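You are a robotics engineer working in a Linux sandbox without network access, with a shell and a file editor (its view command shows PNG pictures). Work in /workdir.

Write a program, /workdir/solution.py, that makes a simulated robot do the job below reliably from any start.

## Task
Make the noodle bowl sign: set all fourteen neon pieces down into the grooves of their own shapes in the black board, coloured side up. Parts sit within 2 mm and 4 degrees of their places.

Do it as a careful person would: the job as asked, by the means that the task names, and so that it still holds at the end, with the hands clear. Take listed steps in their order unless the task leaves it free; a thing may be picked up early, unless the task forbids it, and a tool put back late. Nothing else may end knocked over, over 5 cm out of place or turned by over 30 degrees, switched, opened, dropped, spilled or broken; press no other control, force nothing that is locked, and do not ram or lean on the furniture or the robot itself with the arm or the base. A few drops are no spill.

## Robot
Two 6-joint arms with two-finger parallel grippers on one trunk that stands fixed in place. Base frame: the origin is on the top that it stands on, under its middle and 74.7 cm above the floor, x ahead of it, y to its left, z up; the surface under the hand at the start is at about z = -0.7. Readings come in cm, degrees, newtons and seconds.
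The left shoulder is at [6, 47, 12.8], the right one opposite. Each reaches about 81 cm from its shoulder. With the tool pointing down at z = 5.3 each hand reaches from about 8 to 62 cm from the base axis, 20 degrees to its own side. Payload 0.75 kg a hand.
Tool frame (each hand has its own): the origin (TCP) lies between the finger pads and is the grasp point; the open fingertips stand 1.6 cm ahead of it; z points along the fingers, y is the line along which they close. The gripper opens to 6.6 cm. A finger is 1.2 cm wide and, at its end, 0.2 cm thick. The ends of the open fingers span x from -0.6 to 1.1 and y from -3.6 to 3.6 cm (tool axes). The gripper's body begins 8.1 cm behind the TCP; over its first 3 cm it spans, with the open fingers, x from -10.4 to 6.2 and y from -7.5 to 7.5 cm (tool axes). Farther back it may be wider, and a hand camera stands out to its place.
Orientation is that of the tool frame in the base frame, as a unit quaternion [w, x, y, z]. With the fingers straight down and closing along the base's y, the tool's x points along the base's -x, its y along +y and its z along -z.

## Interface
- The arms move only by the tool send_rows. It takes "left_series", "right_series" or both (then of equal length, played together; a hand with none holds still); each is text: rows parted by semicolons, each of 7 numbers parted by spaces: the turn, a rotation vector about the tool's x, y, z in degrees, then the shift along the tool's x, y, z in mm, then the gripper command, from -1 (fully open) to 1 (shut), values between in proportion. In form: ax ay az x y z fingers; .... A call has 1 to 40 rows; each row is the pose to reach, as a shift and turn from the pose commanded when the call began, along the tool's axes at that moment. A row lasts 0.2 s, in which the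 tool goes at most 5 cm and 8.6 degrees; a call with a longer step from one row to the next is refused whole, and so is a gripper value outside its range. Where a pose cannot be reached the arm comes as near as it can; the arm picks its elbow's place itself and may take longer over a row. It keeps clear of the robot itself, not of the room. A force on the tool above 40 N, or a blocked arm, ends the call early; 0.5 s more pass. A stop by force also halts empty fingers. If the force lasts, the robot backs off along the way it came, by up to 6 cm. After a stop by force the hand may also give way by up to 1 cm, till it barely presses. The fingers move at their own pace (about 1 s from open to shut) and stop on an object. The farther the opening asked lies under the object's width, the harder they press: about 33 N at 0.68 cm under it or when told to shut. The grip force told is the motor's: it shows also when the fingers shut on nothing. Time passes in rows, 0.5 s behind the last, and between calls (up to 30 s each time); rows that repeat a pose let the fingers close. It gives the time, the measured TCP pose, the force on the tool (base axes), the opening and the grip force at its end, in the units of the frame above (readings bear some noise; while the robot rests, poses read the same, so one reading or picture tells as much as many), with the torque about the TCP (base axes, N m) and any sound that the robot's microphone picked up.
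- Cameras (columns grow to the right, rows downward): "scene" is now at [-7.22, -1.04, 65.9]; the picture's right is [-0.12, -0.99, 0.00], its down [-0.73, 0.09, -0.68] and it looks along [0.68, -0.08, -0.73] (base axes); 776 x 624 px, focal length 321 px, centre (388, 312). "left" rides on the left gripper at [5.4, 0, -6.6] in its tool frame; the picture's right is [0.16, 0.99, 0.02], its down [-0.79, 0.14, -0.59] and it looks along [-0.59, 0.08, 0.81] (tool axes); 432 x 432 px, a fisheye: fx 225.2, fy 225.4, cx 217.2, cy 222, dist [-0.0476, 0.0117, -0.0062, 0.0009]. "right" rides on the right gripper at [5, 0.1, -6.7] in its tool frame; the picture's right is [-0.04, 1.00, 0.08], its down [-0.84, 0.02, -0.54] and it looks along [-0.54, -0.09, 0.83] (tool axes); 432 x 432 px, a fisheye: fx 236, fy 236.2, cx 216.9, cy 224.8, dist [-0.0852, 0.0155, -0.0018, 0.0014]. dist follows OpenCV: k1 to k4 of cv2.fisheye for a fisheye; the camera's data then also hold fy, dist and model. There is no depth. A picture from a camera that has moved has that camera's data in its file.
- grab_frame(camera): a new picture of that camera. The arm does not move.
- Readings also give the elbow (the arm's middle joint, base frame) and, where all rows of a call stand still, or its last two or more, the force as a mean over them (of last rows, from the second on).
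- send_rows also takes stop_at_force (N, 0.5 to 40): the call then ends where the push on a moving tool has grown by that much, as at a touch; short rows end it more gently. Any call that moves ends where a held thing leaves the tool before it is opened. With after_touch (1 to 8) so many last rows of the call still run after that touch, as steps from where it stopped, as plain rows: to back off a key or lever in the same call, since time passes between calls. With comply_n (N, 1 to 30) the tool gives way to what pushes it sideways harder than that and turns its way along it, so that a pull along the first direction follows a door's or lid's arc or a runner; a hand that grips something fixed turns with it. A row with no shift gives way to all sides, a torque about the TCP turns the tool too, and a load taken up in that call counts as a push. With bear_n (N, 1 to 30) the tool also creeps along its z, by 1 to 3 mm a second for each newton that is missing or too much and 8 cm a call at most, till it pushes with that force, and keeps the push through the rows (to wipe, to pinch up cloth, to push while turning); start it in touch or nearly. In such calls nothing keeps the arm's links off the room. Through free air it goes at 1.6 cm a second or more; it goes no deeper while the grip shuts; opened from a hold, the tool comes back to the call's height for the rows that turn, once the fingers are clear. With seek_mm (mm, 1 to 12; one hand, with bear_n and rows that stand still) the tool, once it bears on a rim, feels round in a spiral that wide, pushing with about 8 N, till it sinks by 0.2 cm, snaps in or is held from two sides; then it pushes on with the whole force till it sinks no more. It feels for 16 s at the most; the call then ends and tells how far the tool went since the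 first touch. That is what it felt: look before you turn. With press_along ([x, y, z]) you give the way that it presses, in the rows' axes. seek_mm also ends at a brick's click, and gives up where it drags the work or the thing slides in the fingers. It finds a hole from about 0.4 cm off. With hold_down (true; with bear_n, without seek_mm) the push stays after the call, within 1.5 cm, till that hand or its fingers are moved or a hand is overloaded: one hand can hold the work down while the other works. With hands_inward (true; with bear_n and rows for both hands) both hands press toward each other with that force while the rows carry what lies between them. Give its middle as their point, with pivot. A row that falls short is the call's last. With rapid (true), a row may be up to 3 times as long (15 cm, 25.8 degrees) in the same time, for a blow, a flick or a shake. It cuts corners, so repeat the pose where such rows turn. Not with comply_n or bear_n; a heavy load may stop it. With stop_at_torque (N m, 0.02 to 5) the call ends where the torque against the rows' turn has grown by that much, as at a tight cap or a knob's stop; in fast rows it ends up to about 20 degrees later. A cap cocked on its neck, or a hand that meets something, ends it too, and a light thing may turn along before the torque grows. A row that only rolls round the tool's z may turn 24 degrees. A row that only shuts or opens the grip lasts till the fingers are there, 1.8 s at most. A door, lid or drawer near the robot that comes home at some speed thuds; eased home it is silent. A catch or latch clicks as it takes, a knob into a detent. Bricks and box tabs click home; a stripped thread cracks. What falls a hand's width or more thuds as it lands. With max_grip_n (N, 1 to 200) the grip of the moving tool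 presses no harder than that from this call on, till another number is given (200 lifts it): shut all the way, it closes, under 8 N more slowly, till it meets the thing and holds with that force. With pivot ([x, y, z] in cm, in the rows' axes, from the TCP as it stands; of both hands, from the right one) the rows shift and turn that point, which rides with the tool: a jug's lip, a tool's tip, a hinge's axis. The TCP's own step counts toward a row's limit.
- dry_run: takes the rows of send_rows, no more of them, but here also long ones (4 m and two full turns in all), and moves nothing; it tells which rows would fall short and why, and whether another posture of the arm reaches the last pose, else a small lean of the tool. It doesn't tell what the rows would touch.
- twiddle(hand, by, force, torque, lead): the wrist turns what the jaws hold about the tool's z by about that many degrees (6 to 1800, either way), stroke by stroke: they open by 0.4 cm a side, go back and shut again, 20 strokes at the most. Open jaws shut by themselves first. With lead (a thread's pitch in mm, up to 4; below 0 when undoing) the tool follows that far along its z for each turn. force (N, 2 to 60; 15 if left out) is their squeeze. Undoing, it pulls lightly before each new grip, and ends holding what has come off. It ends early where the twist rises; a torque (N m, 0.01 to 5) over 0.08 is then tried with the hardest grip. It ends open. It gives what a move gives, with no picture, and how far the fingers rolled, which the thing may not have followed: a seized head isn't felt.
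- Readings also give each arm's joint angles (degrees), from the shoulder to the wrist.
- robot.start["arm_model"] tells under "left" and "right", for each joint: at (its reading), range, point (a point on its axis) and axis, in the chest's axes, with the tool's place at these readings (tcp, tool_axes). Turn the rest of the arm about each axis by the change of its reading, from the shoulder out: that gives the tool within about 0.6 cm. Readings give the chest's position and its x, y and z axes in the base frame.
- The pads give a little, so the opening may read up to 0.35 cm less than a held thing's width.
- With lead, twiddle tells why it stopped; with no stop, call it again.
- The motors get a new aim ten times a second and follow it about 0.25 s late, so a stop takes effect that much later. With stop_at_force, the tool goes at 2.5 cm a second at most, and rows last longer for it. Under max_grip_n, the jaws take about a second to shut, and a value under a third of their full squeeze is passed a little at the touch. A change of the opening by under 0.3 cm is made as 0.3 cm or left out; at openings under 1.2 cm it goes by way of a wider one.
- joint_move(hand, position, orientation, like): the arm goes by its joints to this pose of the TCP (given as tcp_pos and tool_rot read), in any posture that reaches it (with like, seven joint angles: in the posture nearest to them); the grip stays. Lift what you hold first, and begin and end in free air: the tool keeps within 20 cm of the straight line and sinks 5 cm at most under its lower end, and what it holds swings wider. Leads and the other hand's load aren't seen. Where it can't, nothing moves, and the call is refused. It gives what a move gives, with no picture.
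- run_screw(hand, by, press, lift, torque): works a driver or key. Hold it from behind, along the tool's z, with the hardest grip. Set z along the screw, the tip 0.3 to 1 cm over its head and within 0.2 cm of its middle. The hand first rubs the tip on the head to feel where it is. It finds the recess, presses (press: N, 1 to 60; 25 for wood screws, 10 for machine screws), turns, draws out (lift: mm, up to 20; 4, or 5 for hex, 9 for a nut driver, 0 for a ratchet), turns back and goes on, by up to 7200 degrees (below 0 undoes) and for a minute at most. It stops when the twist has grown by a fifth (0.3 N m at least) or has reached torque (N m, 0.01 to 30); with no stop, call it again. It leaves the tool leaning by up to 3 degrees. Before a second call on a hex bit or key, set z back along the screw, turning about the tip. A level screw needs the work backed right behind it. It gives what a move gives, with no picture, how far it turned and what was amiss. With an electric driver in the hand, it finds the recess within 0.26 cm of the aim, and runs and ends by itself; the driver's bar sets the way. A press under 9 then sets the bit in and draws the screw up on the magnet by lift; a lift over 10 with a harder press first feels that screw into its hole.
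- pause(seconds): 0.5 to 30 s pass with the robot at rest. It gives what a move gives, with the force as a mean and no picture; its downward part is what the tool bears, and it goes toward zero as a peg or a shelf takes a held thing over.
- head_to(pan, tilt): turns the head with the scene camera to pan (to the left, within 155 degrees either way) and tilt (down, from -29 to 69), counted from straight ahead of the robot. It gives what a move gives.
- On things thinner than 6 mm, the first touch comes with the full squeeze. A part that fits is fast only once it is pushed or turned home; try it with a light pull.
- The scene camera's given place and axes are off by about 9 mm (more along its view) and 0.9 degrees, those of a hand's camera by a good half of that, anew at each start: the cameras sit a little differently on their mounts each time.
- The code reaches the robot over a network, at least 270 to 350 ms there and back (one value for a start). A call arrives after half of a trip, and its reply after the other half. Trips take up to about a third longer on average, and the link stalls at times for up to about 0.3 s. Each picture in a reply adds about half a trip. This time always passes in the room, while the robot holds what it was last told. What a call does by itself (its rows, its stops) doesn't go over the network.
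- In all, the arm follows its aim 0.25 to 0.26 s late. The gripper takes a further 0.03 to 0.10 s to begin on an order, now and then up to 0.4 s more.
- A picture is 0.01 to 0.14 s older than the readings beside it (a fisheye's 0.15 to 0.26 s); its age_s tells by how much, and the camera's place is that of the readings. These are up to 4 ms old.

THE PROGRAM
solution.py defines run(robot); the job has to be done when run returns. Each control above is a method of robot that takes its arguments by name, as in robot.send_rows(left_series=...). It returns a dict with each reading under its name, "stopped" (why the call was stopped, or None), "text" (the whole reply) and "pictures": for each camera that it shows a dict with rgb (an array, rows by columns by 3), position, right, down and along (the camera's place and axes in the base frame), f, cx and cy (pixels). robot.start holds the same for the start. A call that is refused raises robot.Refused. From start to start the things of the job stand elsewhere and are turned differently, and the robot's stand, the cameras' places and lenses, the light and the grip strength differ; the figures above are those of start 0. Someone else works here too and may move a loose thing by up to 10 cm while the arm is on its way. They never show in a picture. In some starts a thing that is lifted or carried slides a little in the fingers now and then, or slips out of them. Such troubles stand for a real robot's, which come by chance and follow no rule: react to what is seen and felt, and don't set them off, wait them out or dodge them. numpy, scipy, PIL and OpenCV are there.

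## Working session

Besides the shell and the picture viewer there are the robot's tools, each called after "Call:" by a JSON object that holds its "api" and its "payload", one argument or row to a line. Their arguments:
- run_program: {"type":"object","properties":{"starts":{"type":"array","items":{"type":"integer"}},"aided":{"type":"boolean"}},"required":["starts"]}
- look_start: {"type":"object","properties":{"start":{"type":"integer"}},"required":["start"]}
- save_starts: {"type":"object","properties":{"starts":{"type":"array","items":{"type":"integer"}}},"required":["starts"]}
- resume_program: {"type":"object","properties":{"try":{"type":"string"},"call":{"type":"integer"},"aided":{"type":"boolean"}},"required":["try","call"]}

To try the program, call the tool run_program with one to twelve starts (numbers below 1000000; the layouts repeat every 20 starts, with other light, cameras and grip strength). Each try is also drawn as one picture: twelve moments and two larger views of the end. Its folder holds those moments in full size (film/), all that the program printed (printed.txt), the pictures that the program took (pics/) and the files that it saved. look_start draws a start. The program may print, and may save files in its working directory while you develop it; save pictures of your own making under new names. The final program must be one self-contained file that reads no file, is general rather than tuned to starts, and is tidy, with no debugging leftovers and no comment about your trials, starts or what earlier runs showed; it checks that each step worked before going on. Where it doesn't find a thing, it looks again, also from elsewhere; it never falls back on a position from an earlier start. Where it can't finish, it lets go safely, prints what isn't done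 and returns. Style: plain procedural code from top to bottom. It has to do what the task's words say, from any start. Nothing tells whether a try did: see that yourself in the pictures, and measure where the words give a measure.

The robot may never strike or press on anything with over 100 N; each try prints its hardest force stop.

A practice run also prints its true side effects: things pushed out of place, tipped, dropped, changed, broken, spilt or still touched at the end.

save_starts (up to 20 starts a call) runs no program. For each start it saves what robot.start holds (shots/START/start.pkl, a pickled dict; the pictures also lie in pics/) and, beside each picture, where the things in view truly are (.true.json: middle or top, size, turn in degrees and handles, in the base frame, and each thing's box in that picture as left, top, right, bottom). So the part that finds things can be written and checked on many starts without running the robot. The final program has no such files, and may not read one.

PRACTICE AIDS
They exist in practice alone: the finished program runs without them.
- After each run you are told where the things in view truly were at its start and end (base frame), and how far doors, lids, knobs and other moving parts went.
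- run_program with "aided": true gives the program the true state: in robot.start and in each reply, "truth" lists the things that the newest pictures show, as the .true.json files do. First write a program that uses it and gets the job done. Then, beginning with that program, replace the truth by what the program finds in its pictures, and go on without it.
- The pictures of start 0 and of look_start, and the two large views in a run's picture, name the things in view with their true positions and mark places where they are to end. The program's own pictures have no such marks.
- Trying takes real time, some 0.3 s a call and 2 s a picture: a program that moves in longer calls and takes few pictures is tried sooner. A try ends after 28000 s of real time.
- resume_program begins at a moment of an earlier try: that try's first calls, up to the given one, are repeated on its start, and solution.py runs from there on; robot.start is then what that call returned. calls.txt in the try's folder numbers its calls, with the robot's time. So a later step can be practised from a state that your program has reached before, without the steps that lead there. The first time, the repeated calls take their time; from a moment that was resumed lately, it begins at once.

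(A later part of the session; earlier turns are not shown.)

View /workdir/v/a.png

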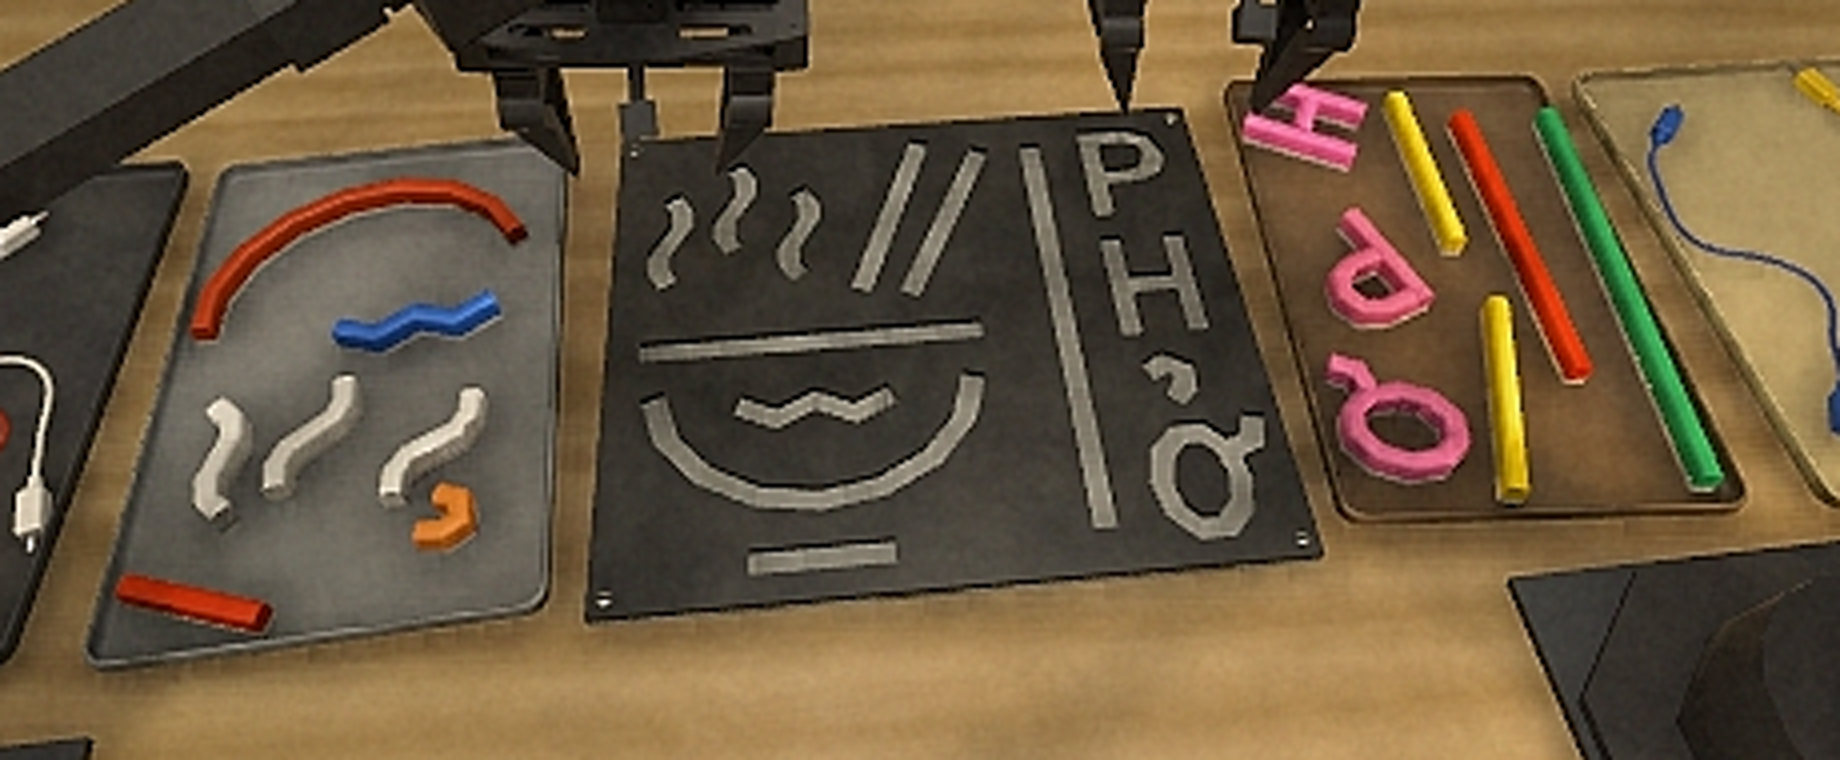

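View /workdir/v/b.png

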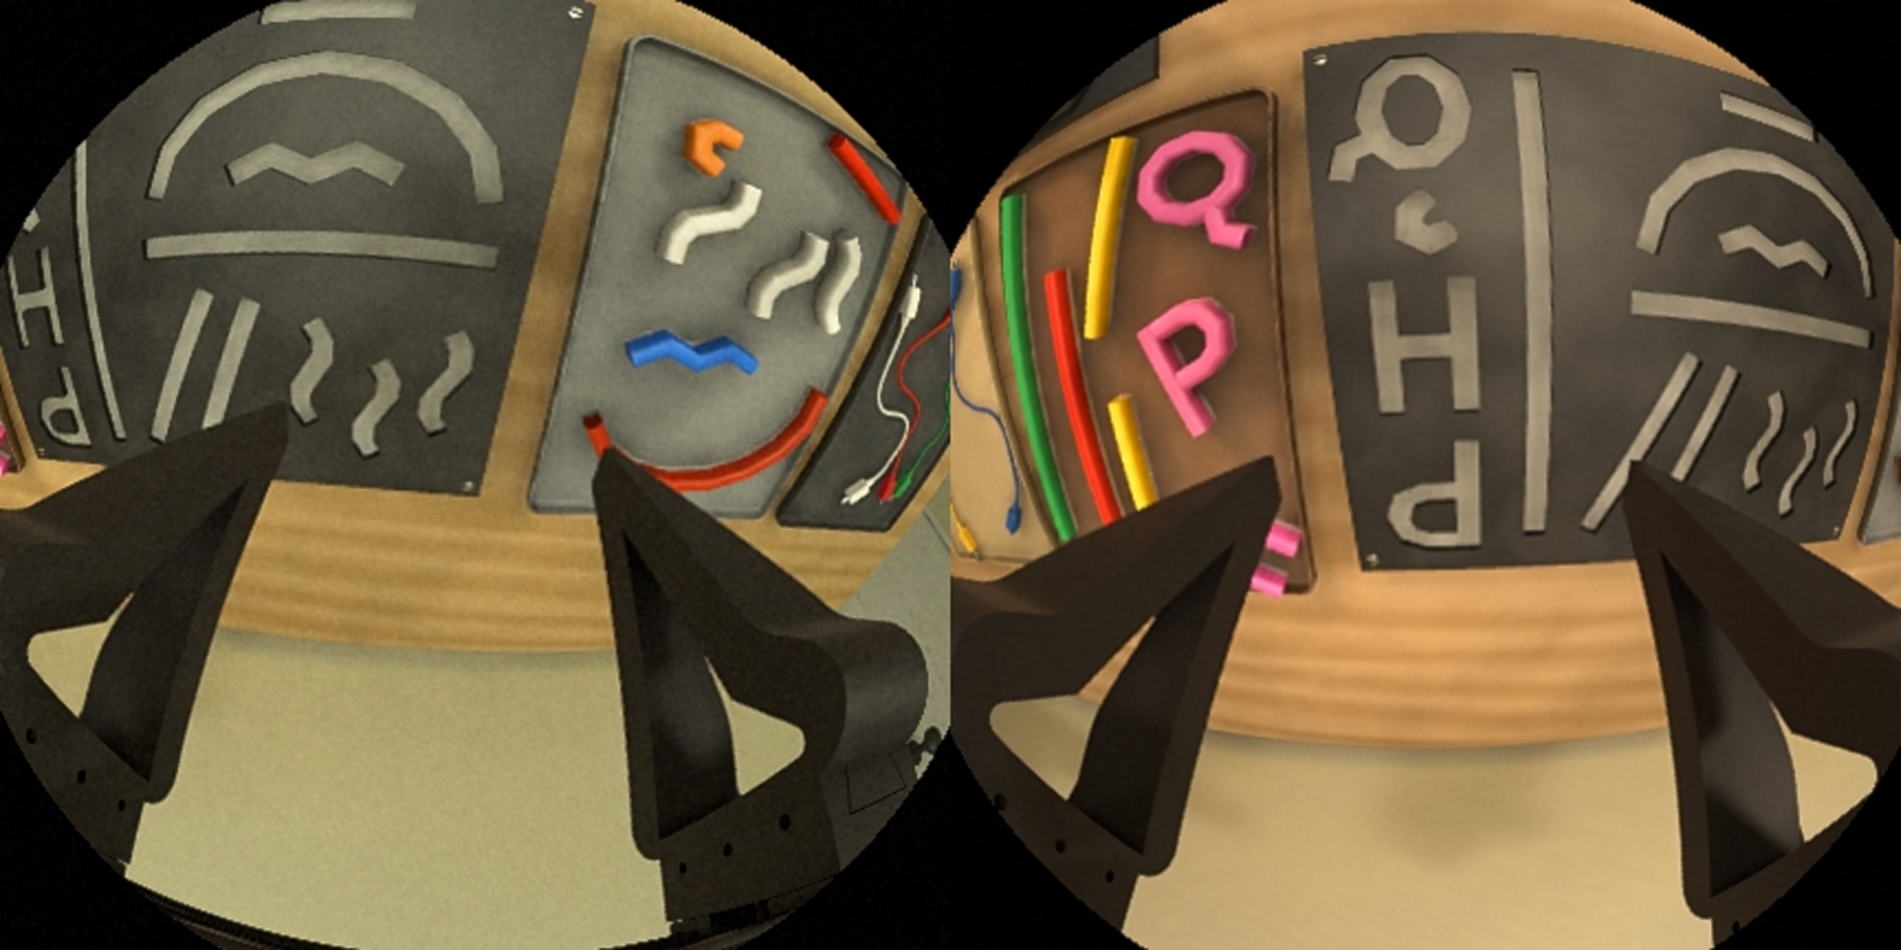

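View /workdir/v/sc0.png

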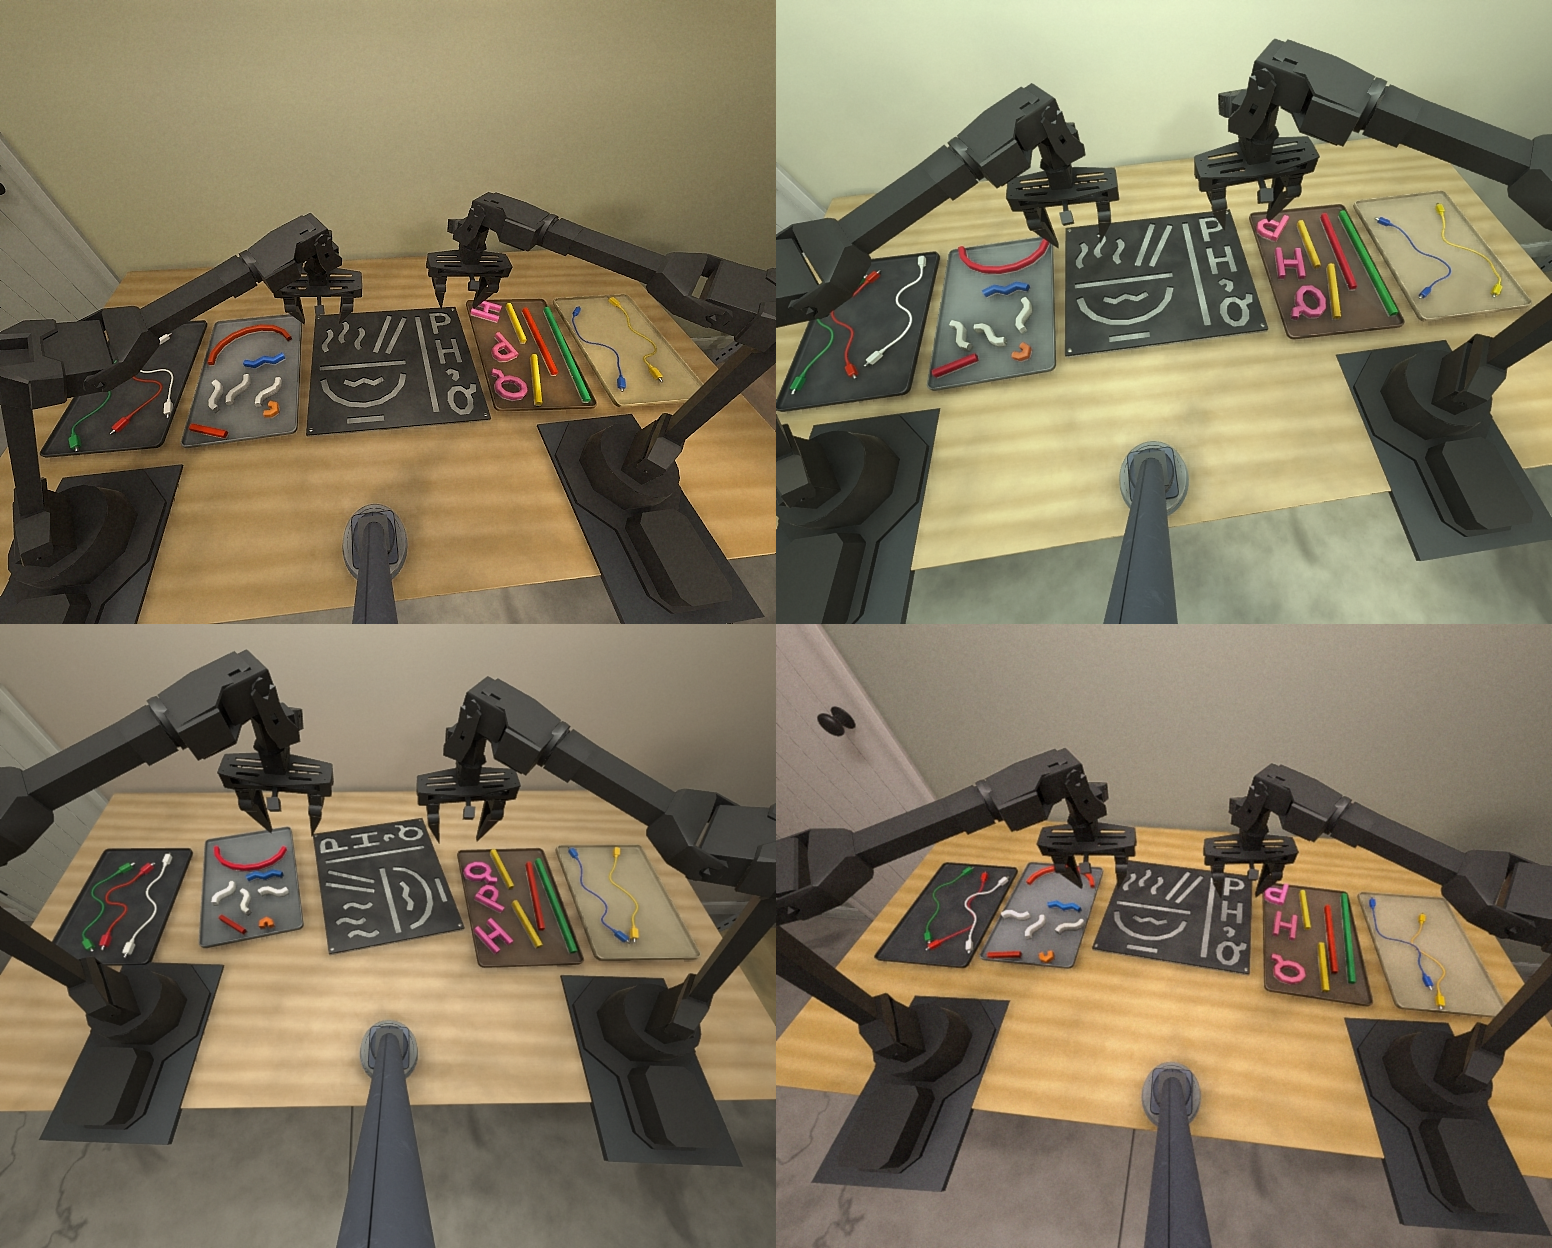

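```bash
cd /workdir && cat > lib0.py <<'E'
import pickle,json,numpy as np,cv2
def load(i):
    s=pickle.load(open(f'shots/{i}/start.pkl','rb'))
    t=json.load(open(f'shots/{i}/pics/000_scene.true.json'))['things']
    return s,t
def proj(p,P):
    d=P-np.array(p['position']);x=d@np.array(p['right']);y=d@np.array(p['down']);z=d@np.array(p['along'])
    if 'dist' in p:
        r=np.hypot(x,y)+1e-9;th=np.arctan2(r,z);k=p['dist']
        td=th*(1+k[0]*th**2+k[1]*th**4+k[2]*th**6+k[3]*th**8)
        return np.stack([p['cx']+p['f']*td*x/r,p['cy']+p['fy']*td*y/r],-1)
    return np.stack([p['cx']+p['f']*x/z,p['cy']+p['f']*y/z],-1)
def top(p,z,x0,x1,y0,y1,res):
    X,Y=np.meshgrid(np.arange(x1,x0,-res),np.arange(y1,y0,-res),indexing='ij')
    uv=proj(p,np.stack([X,Y,X*0+z],-1)).astype(np.float32)
    return cv2.remap(p['rgb'],uv[...,0],uv[...,1],cv2.INTER_CUBIC)
E
python3 -c "
from lib0 import *
for g in range(2):
    ims=[]
    for i in range(g*10,g*10+10):
        s,t=load(i)
        im=top(s['pictures']['scene'],1,12,64,-66,66,0.14)[:,:,::-1].copy()
        cv2.putText(im,str(i),(5,30),0,1,(255,255,255),2)
        ims.append(im)
        b=t[0]
        print(i,b['centre'],b['size'],b['yaw'],b['foot_top_z'],len(t),[ (x['name'],x['tilt']) for x in t if x['tilt']], [(x['name'],x['centre'],x['yaw']) for x in t if 'tray' in x['name']], s['pictures']['scene']['f'])
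    cv2.imwrite(f'v/top{g}.png',np.vstack([np.hstack(ims[k:k+2]) for k in range(0,10,2)]))
"
```

```text
0 [35.8, -7.4, -0.1] [39.2, 33.0, 1.2] -91.0 [-0.7, 0.5] 16 [] [('grey parts tray', [37.0, 26.5, 0.0], -88.0)] 320.9
1 [39.8, -5.5, 0.5] [39.0, 32.9, 1.2] -90.0 [-0.1, 1.1] 16 [] [('grey parts tray', [37.2, 27.9, 0.6], -88.0)] 373.1
2 [41.7, 3.1, 0.0] [37.1, 31.2, 1.2] 14.0 [-0.6, 0.6] 16 [] [('brown parts tray', [35.3, -29.2, 0.1], -86.0)] 310.1
3 [44.0, -0.3, 0.4] [37.9, 31.9, 1.2] -97.0 [-0.2, 1.0] 16 [] [('brown parts tray', [37.2, -33.3, 0.5], -97.0)] 300.6
4 [35.2, -5.0, 0.4] [39.6, 33.3, 1.3] -86.0 [-0.3, 1.0] 16 [] [('grey parts tray', [34.7, 29.7, 0.4], -87.0)] 292.0
5 [36.4, 8.9, -0.2] [39.6, 33.3, 1.3] -84.0 [-0.8, 0.5] 16 [] [('brown parts tray', [41.2, -25.6, -0.1], -80.0)] 395.7
6 [37.4, 2.7, 0.2] [40.1, 33.8, 1.3] 179.0 [-0.5, 0.8] 16 [] [('grey parts tray', [35.4, 36.0, 0.2], -89.0)] 307.6
7 [37.7, -2.8, 0.4] [39.5, 33.3, 1.2] 5.0 [-0.2, 1.0] 16 [] [('grey parts tray', [34.4, 30.5, 0.5], -87.0)] 319.7
8 [40.1, -3.8, 0.5] [35.3, 29.7, 1.1] -92.0 [-0.1, 1.0] 16 [] [('grey parts tray', [38.4, 28.8, 0.6], -91.0)] 389.7
9 [38.9, 7.0, 0.1] [38.0, 32.0, 1.2] -162.0 [-0.5, 0.7] 16 [] [('grey parts tray', [37.8, 39.0, 0.2], -76.0)] 296.3
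10 [38.3, -2.1, -0.1] [36.2, 30.5, 1.1] -9.0 [-0.7, 0.5] 16 [] [('brown parts tray', [34.3, -33.3, 0.0], -95.0)] 315.2
11 [43.2, -6.1, 0.0] [37.8, 31.8, 1.2] -94.0 [-0.6, 0.6] 16 [] [('brown parts tray', [36.7, -38.2, 0.1], -93.0)] 353.3
12 [44.2, -10.4, 0.2] [37.6, 31.7, 1.2] -81.0 [-0.4, 0.8] 16 [] [('grey parts tray', [39.6, 22.9, 0.3], -81.0)] 396.6
13 [45.9, -5.5, -0.1] [35.5, 29.9, 1.1] -89.0 [-0.7, 0.4] 16 [] [('grey parts tray', [40.0, 26.6, 0.0], -92.0)] 331.5
14 [40.4, 2.5, 0.5] [37.5, 31.6, 1.2] 177.0 [-0.1, 1.1] 16 [] [('grey parts tray', [37.0, 35.6, 0.6], -91.0)] 402.5
15 [39.5, -2.8, -0.3] [37.8, 31.8, 1.2] -90.0 [-0.9, 0.3] 16 [] [('grey parts tray', [36.5, 32.6, -0.2], -88.0)] 326.7
16 [38.9, -3.5, 0.4] [40.3, 33.9, 1.3] -85.0 [-0.2, 1.1] 16 [] [('grey parts tray', [36.0, 30.3, 0.5], -86.0)] 311.4
17 [38.2, -5.9, 0.4] [40.1, 33.7, 1.3] -86.0 [-0.2, 1.0] 16 [] [('brown parts tray', [39.0, -39.4, 0.5], -86.0)] 343.5
18 [39.8, 0.6, 0.6] [41.1, 34.6, 1.3] -98.0 [0.0, 1.2] 16 [] [('grey parts tray', [45.0, 35.9, 0.7], -98.0)] 313.9
19 [45.6, 5.6, -0.4] [36.8, 31.0, 1.2] -169.0 [-0.9, 0.2] 16 [] [('grey parts tray', [38.1, 38.2, -0.2], -85.0)] 359.0
```

View /workdir/v/top0.png

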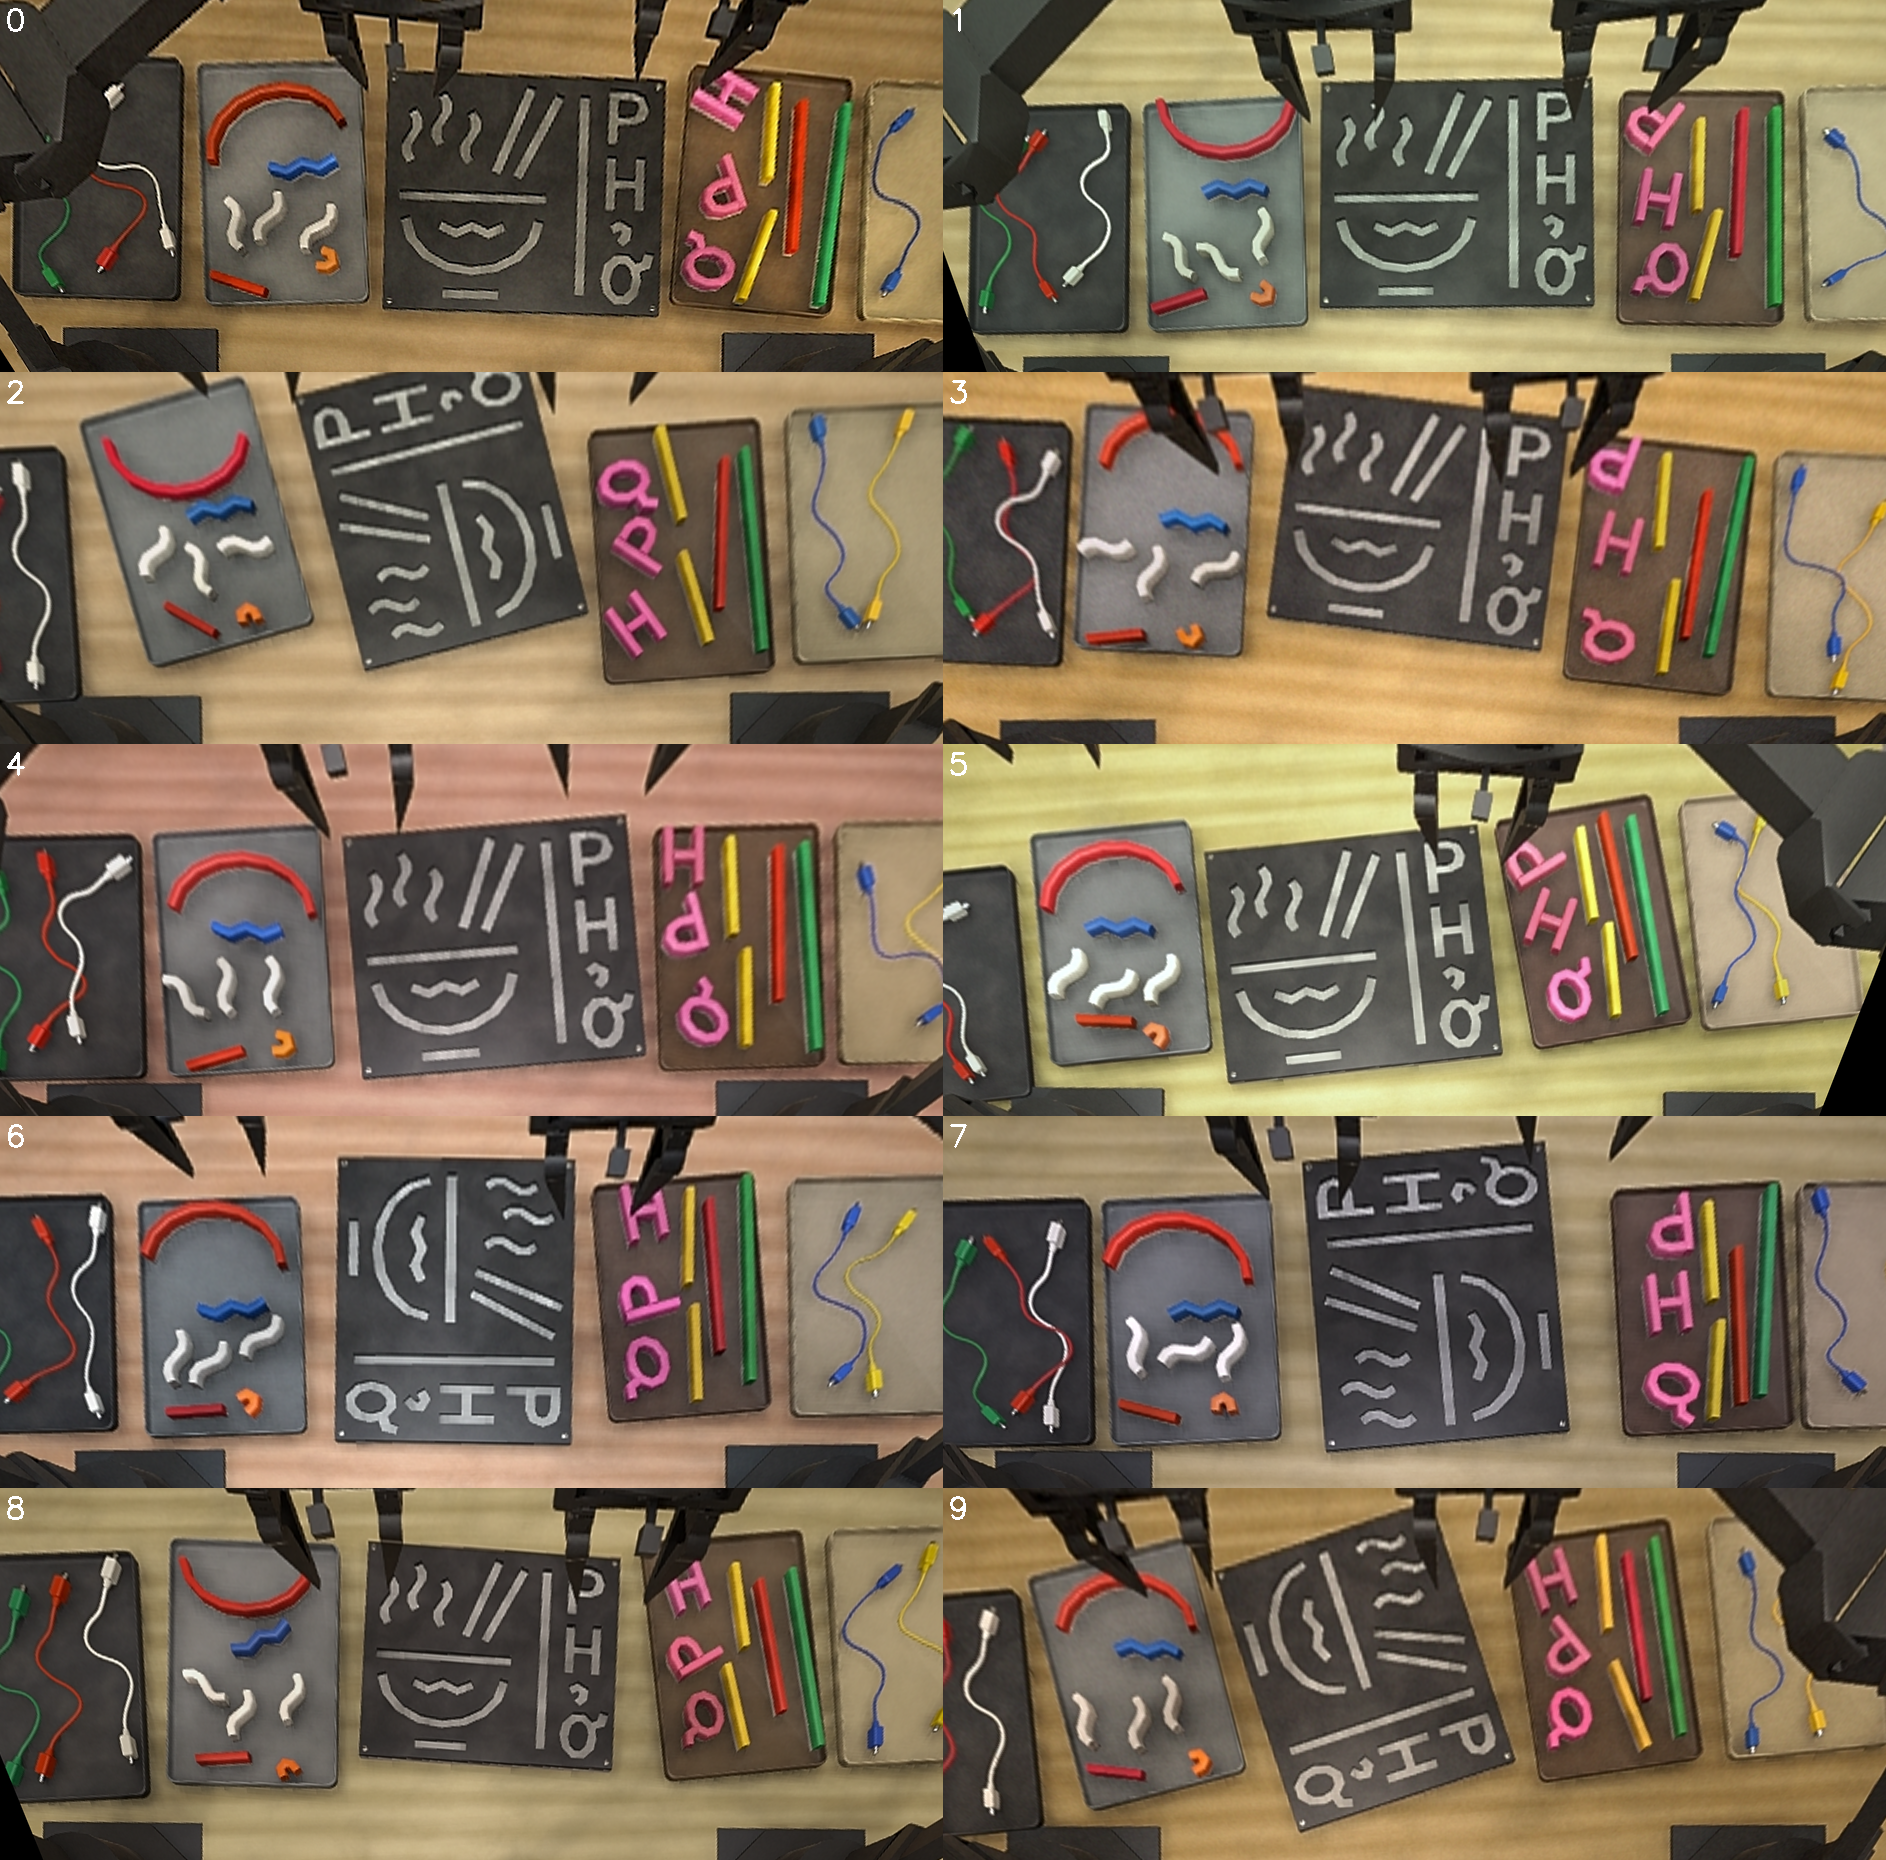

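View /workdir/v/top1.png

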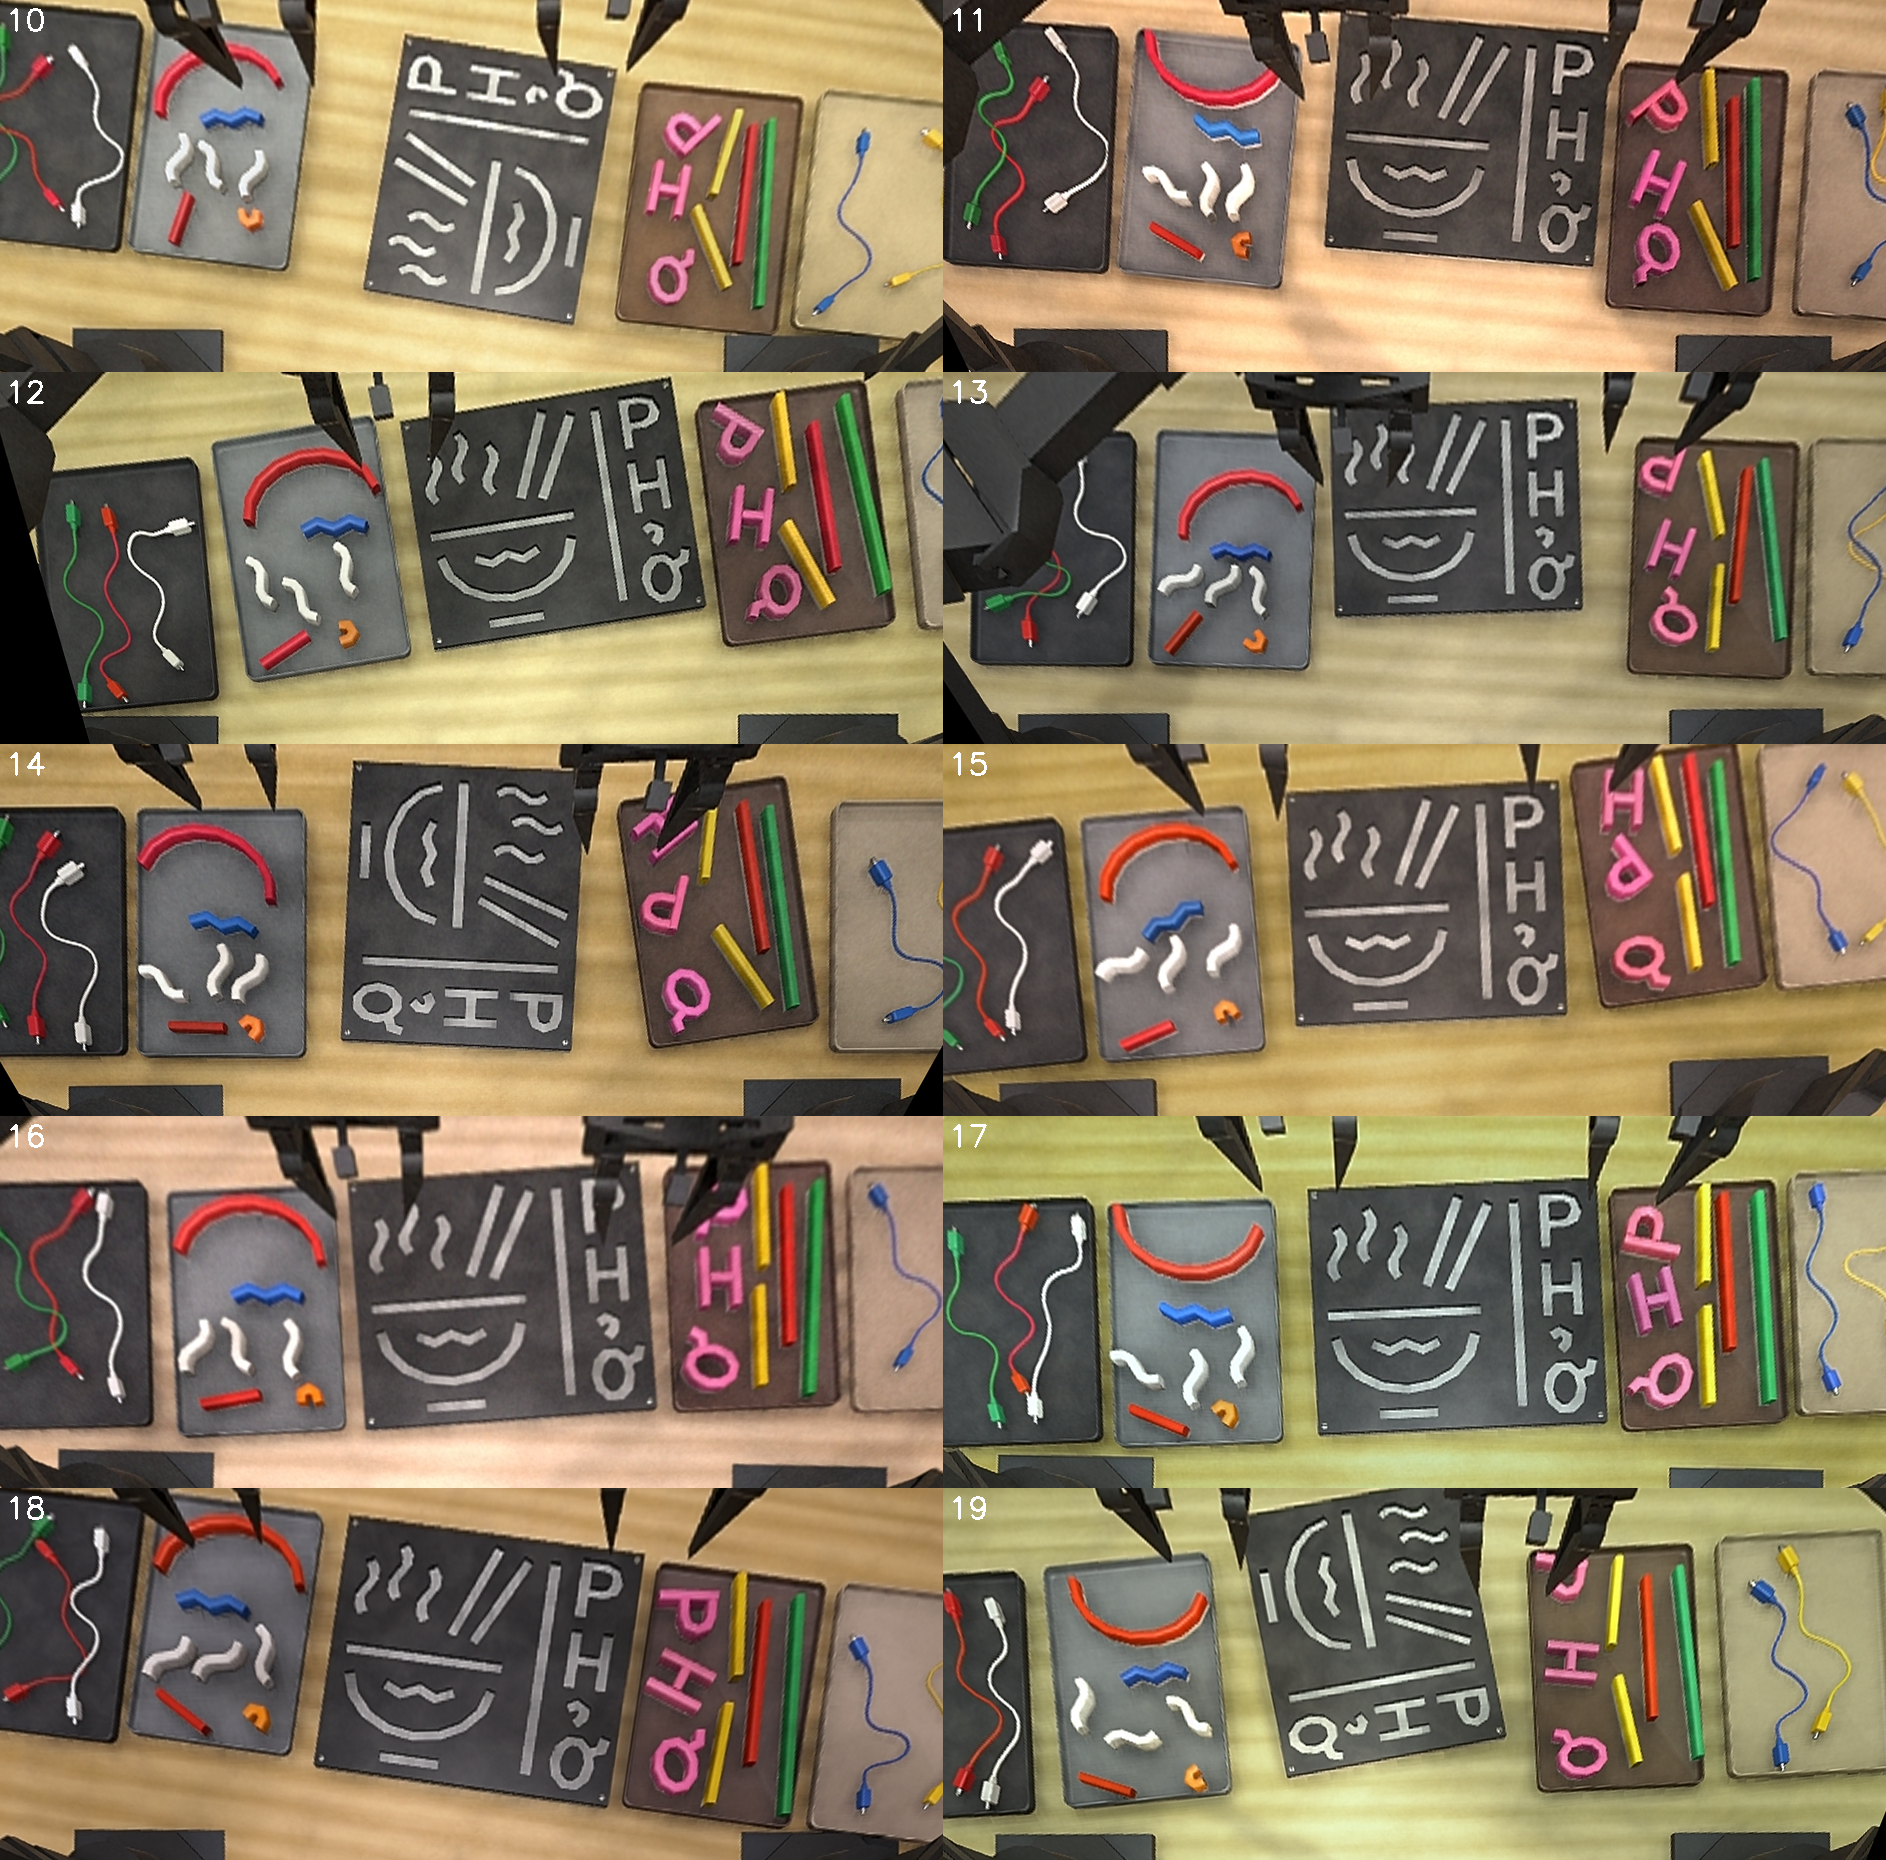

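```bash
cd /workdir && cat > exp_head.py <<'E'
import numpy as np, pickle, time
from scipy.spatial.transform import Rotation as Rot
LOG=[]
def q2R(q): return Rot.from_quat([q[1],q[2],q[3],q[0]]).as_matrix()
def R2q(R):
    q=Rot.from_matrix(R).as_quat(); return [float(q[3]),float(q[0]),float(q[1]),float(q[2])]
def down(yaw,tilt=0):
    return Rot.from_euler('z',yaw,degrees=True).as_matrix()@np.diag([-1.,1,-1])@Rot.from_euler('y',tilt,degrees=True).as_matrix()
def call(robot,name,keep=(),tag='',**kw):
    t=time.time()
    r=getattr(robot,name)(**kw)
    t1=time.time()-t
    d={k:v for k,v in r.items() if k!='pictures'}
    d['pictures']={c:dict(r['pictures'][c]) for c in keep}
    LOG.append((name,kw,tag,d))
    print(len(LOG)-1,name,tag,'%.2f'%t1,'%.2f'%(time.time()-t),list(r.get('pictures',{}).keys()),r.get('time'),r.get('stopped'))
    return r
def save():
    pickle.dump(LOG,open('log.pkl','wb'))
E
cat exp_head.py > solution.py; cat >> solution.py <<'E'
def run(robot):
    print([a for a in dir(robot) if not a.startswith('_')])
    r=call(robot,'send_rows',left_series='0 0 0 0 0 0 -1');print(r['text'],type(r['pictures']))
    r=call(robot,'grab_frame',keep=['left'],camera='left');print(r['text'],r.keys())
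    r=call(robot,'dry_run',left_series='0 0 0 -400 0 100 -1');print(r['text'],r.keys())
    for hand,poses in (('right',[((30,-45,22),0)]),('left',[((35,0,14),0),((35,0,8),0),((28,0,6),0),((42,3,6),0),((35,0,8),90),((35,0,8),-90),((35,0,8),180),((33,26,10),0),((30,45,22),0)]),('right',[((35,-18,14),0),((26,-20,6),0),((36,-20,6),0),((46,-20,6),0),((42,-10,6),0),((30,-20,6),180),((40,-20,6),90),((33,-36,10),0)])):
        for p,yaw in poses:
            try:
                r=call(robot,'joint_move',hand=hand,position=list(p),orientation=R2q(down(yaw)))
            except robot.Refused as e:
                print('refused',e);continue
            print(p,yaw,r[hand+'_tcp_pos'],np.round(Rot.from_matrix(q2R(r[hand+'_tool_rot'])@down(yaw).T).as_rotvec(degrees=True),2),r[hand+'_joint angles'],r[hand+'_contact_force'])
            r=call(robot,'pause',seconds=0.5)
            print(r[hand+'_tcp_pos'],r[hand+'_contact_force'])
            r=call(robot,'grab_frame',keep=[hand],camera=hand)
            if p==(30,45,22): call(robot,'grab_frame',keep=['scene'],camera='scene')
    print(LOG[-3][3]['text'])
    for ax in range(3):
        for d in [1]*6+[-1]*8:
            v=[0,0,0];v[ax]=d
            r=call(robot,'send_rows',right_series='0 0 0 %g %g %g -1'%tuple(v))
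            print(v,r['right_tcp_pos'],r['right_joint angles'],r['right_contact_force'])
    save()
E
```

```text
(no output)
```

Call:
{"api": "run_program", "payload": {
  "starts": [0],
  "aided": true
}}

```text
start 0: the program ran to its end; ended at 122 s after 100 calls; force stops 0; side effects: none; picture: runs/003_start0/film.png
truly, at the start (base frame, cm): grooved sign board middle [35.8, -7.4, -0.1], turned -91.0 degrees; neon bowl arc middle [45.9, 28.2, 0.7], turned 107.0 degrees; neon rim bar middle [38.1, -45.7, 0.7], turned -3.0 degrees; neon foot bar middle [22.7, 32.4, 0.7], turned 72.0 degrees; neon zigzag middle [38.9, 23.4, 0.7], turned -82.0 degrees; neon steam wave middle [30.7, 32.9, 0.7], turned -75.0 degrees; neon steam wave middle [31.7, 28.2, 0.7], turned -111.0 degrees; neon steam wave middle [30.4, 21.4, 0.7], turned 59.0 degrees; neon chopstick bar middle [44.2, -42.0, 0.7], turned 176.0 degrees; neon chopstick bar middle [27.0, -40.2, 0.7], turned 161.0 degrees; neon long bar middle [34.2, -50.8, 0.7], turned 173.0 degrees; neon letter p middle [36.4, -34.6, 0.7], turned 109.0 degrees; neon letter h middle [49.4, -35.4, 0.7], turned -29.0 degrees; neon letter o middle [26.2, -33.4, 0.7], turned -11.0 degrees; neon accent hook middle [26.0, 20.3, 0.7], turned -141.0 degrees; grey parts tray middle [37.0, 26.5, 0.0], turned -88.0 degrees
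truly, at the end (base frame, cm): grooved sign board middle [35.8, -7.4, -0.1], turned -91.0 degrees; neon bowl arc middle [45.9, 28.2, 0.7], turned 107.0 degrees; neon rim bar middle [38.1, -45.7, 0.7], turned -3.0 degrees; neon foot bar middle [22.7, 32.4, 0.7], turned 72.0 degrees; neon zigzag middle [38.9, 23.4, 0.7], turned -82.0 degrees; neon steam wave middle [30.7, 32.9, 0.7], turned -75.0 degrees; neon steam wave middle [31.7, 28.2, 0.7], turned -111.0 degrees; neon steam wave middle [30.4, 21.4, 0.7], turned 59.0 degrees; neon chopstick bar middle [44.2, -42.0, 0.7], turned 176.0 degrees; neon chopstick bar middle [27.0, -40.2, 0.7], turned 161.0 degrees; neon long bar middle [34.2, -50.8, 0.7], turned 173.0 degrees; neon letter p middle [36.4, -34.6, 0.7], turned 109.0 degrees; neon letter h middle [49.4, -35.4, 0.7], turned -29.0 degrees; neon letter o middle [26.2, -33.4, 0.7], turned -11.0 degrees; neon accent hook middle [26.0, 20.3, 0.7], turned -141.0 degrees; brown parts tray middle [36.5, -41.1, 0.0], turned -95.0 degrees
 [-2.5, -0.4, -2.6]
81 send_rows  0.52 0.52 [] 101.7 None
[0, -1, 0] [32.77, -35.83, 9.47] [22.8, -5.9, 0.0, 123.4, -0.2, 63.8, 22.9] [-2.1, 0.5, -2.0]
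82 send_rows  0.55 0.55 [] 102.8 None
[0, -1, 0] [32.81, -35.91, 9.46] [22.6, -5.9, 0.0, 123.4, -0.2, 63.8, 22.7] [-1.6, 0.1, -2.1]
83 send_rows  0.56 0.56 [] 103.9 None
[0, -1, 0] [32.85, -36.02, 9.44] [22.4, -5.9, 0.0, 123.4, -0.2, 63.8, 22.5] [-1.0, 0.8, -2.7]
84 send_rows  0.74 0.74 [] 105.0 None
[0, -1, 0] [32.91, -36.19, 9.45] [22.1, -5.9, 0.0, 123.4, -0.2, 63.8, 22.2] [2.0, 2.2, -1.7]
85 send_rows  0.62 0.62 [] 106.1 None
[0, -1, 0] [32.91, -36.19, 9.45] [22.1, -5.9, 0.0, 123.4, -0.2, 63.8, 22.2] [3.9, 2.9, -0.4]
86 send_rows  0.58 0.58 [] 107.2 None
[0, 0, 1] [32.93, -36.18, 9.45] [22.0, -5.9, 0.0, 123.4, -0.2, 63.8, 22.2] [2.7, 2.0, 1.5]
87 send_rows  0.58 0.58 [] 108.3 None
[0, 0, 1] [32.99, -36.14, 9.45] [22.0, -5.9, 0.0, 123.4, -0.2, 63.6, 22.2] [3.6, 3.3, 1.1]
88 send_rows  0.61 0.61 [] 109.5 None
[0, 0, 1] [33.07, -36.09, 9.46] [22.0, -5.9, 0.0, 123.4, -0.2, 63.4, 22.2] [2.4, 2.2, 2.2]
89 send_rows  0.78 0.78 [] 110.7 None
[0, 0, 1] [33.1, -36.12, 9.41] [22.0, -5.9, 0.0, 123.5, -0.2, 63.2, 22.1] [3.5, 3.0, 2.9]
90 send_rows  0.61 0.61 [] 111.8 None
[0, 0, 1] [33.1, -36.12, 9.41] [22.0, -5.9, 0.0, 123.5, -0.2, 63.2, 22.1] [3.1, 2.5, 2.5]
91 send_rows  0.62 0.62 [] 113.0 None
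[0, 0, 1] [33.02, -36.17, 9.27] [22.0, -5.9, 0.0, 123.8, -0.2, 62.8, 22.1] [1.8, 1.3, 3.3]
92 send_rows  0.59 0.59 [] 114.1 None
[0, 0, -1] [33.03, -36.16, 9.27] [22.0, -5.9, 0.0, 123.8, -0.2, 62.8, 22.1] [-0.3, 1.7, 1.2]
93 send_rows  0.60 0.60 [] 115.2 None
[0, 0, -1] [32.97, -36.19, 9.27] [22.0, -5.9, 0.0, 123.8, -0.2, 62.9, 22.1] [-0.2, 0.7, 1.6]
94 send_rows  0.63 0.63 [] 116.3 None
[0, 0, -1] [32.91, -36.2, 9.28] [22.0, -5.9, 0.0, 123.8, -0.2, 63.1, 22.1] [1.9, 0.7, -0.7]
95 send_rows  0.83 0.83 [] 117.4 None
[0, 0, -1] [32.91, -36.21, 9.28] [22.0, -5.9, 0.0, 123.8, -0.2, 63.2, 22.1] [-1.5, 0.4, -2.0]
96 send_rows  0.63 0.63 [] 118.5 None
[0, 0, -1] [32.86, -36.22, 9.25] [22.0, -5.9, 0.0, 123.8, -0.2, 63.4, 22.1] [0.4, -0.1, -1.8]
97 send_rows  0.62 0.62 [] 119.6 None
[0, 0, -1] [32.7, -36.29, 9.25] [22.0, -5.9, 0.0, 123.8, -0.2, 63.8, 22.1] [-0.8, 0.8, -3.8]
98 send_rows  0.61 0.61 [] 120.7 None
[0, 0, -1] [32.69, -36.3, 9.25] [22.0, -5.9, 0.0, 123.8, -0.2, 63.8, 22.1] [-0.6, 0.6, -3.7]
99 send_rows  0.61 0.61 [] 121.7 None
[0, 0, -1] [32.63, -36.32, 9.28] [22.0, -5.9, 0.0, 123.8, -0.2, 64.0, 22.1] [-0.7, 0.3, -4.2]
```

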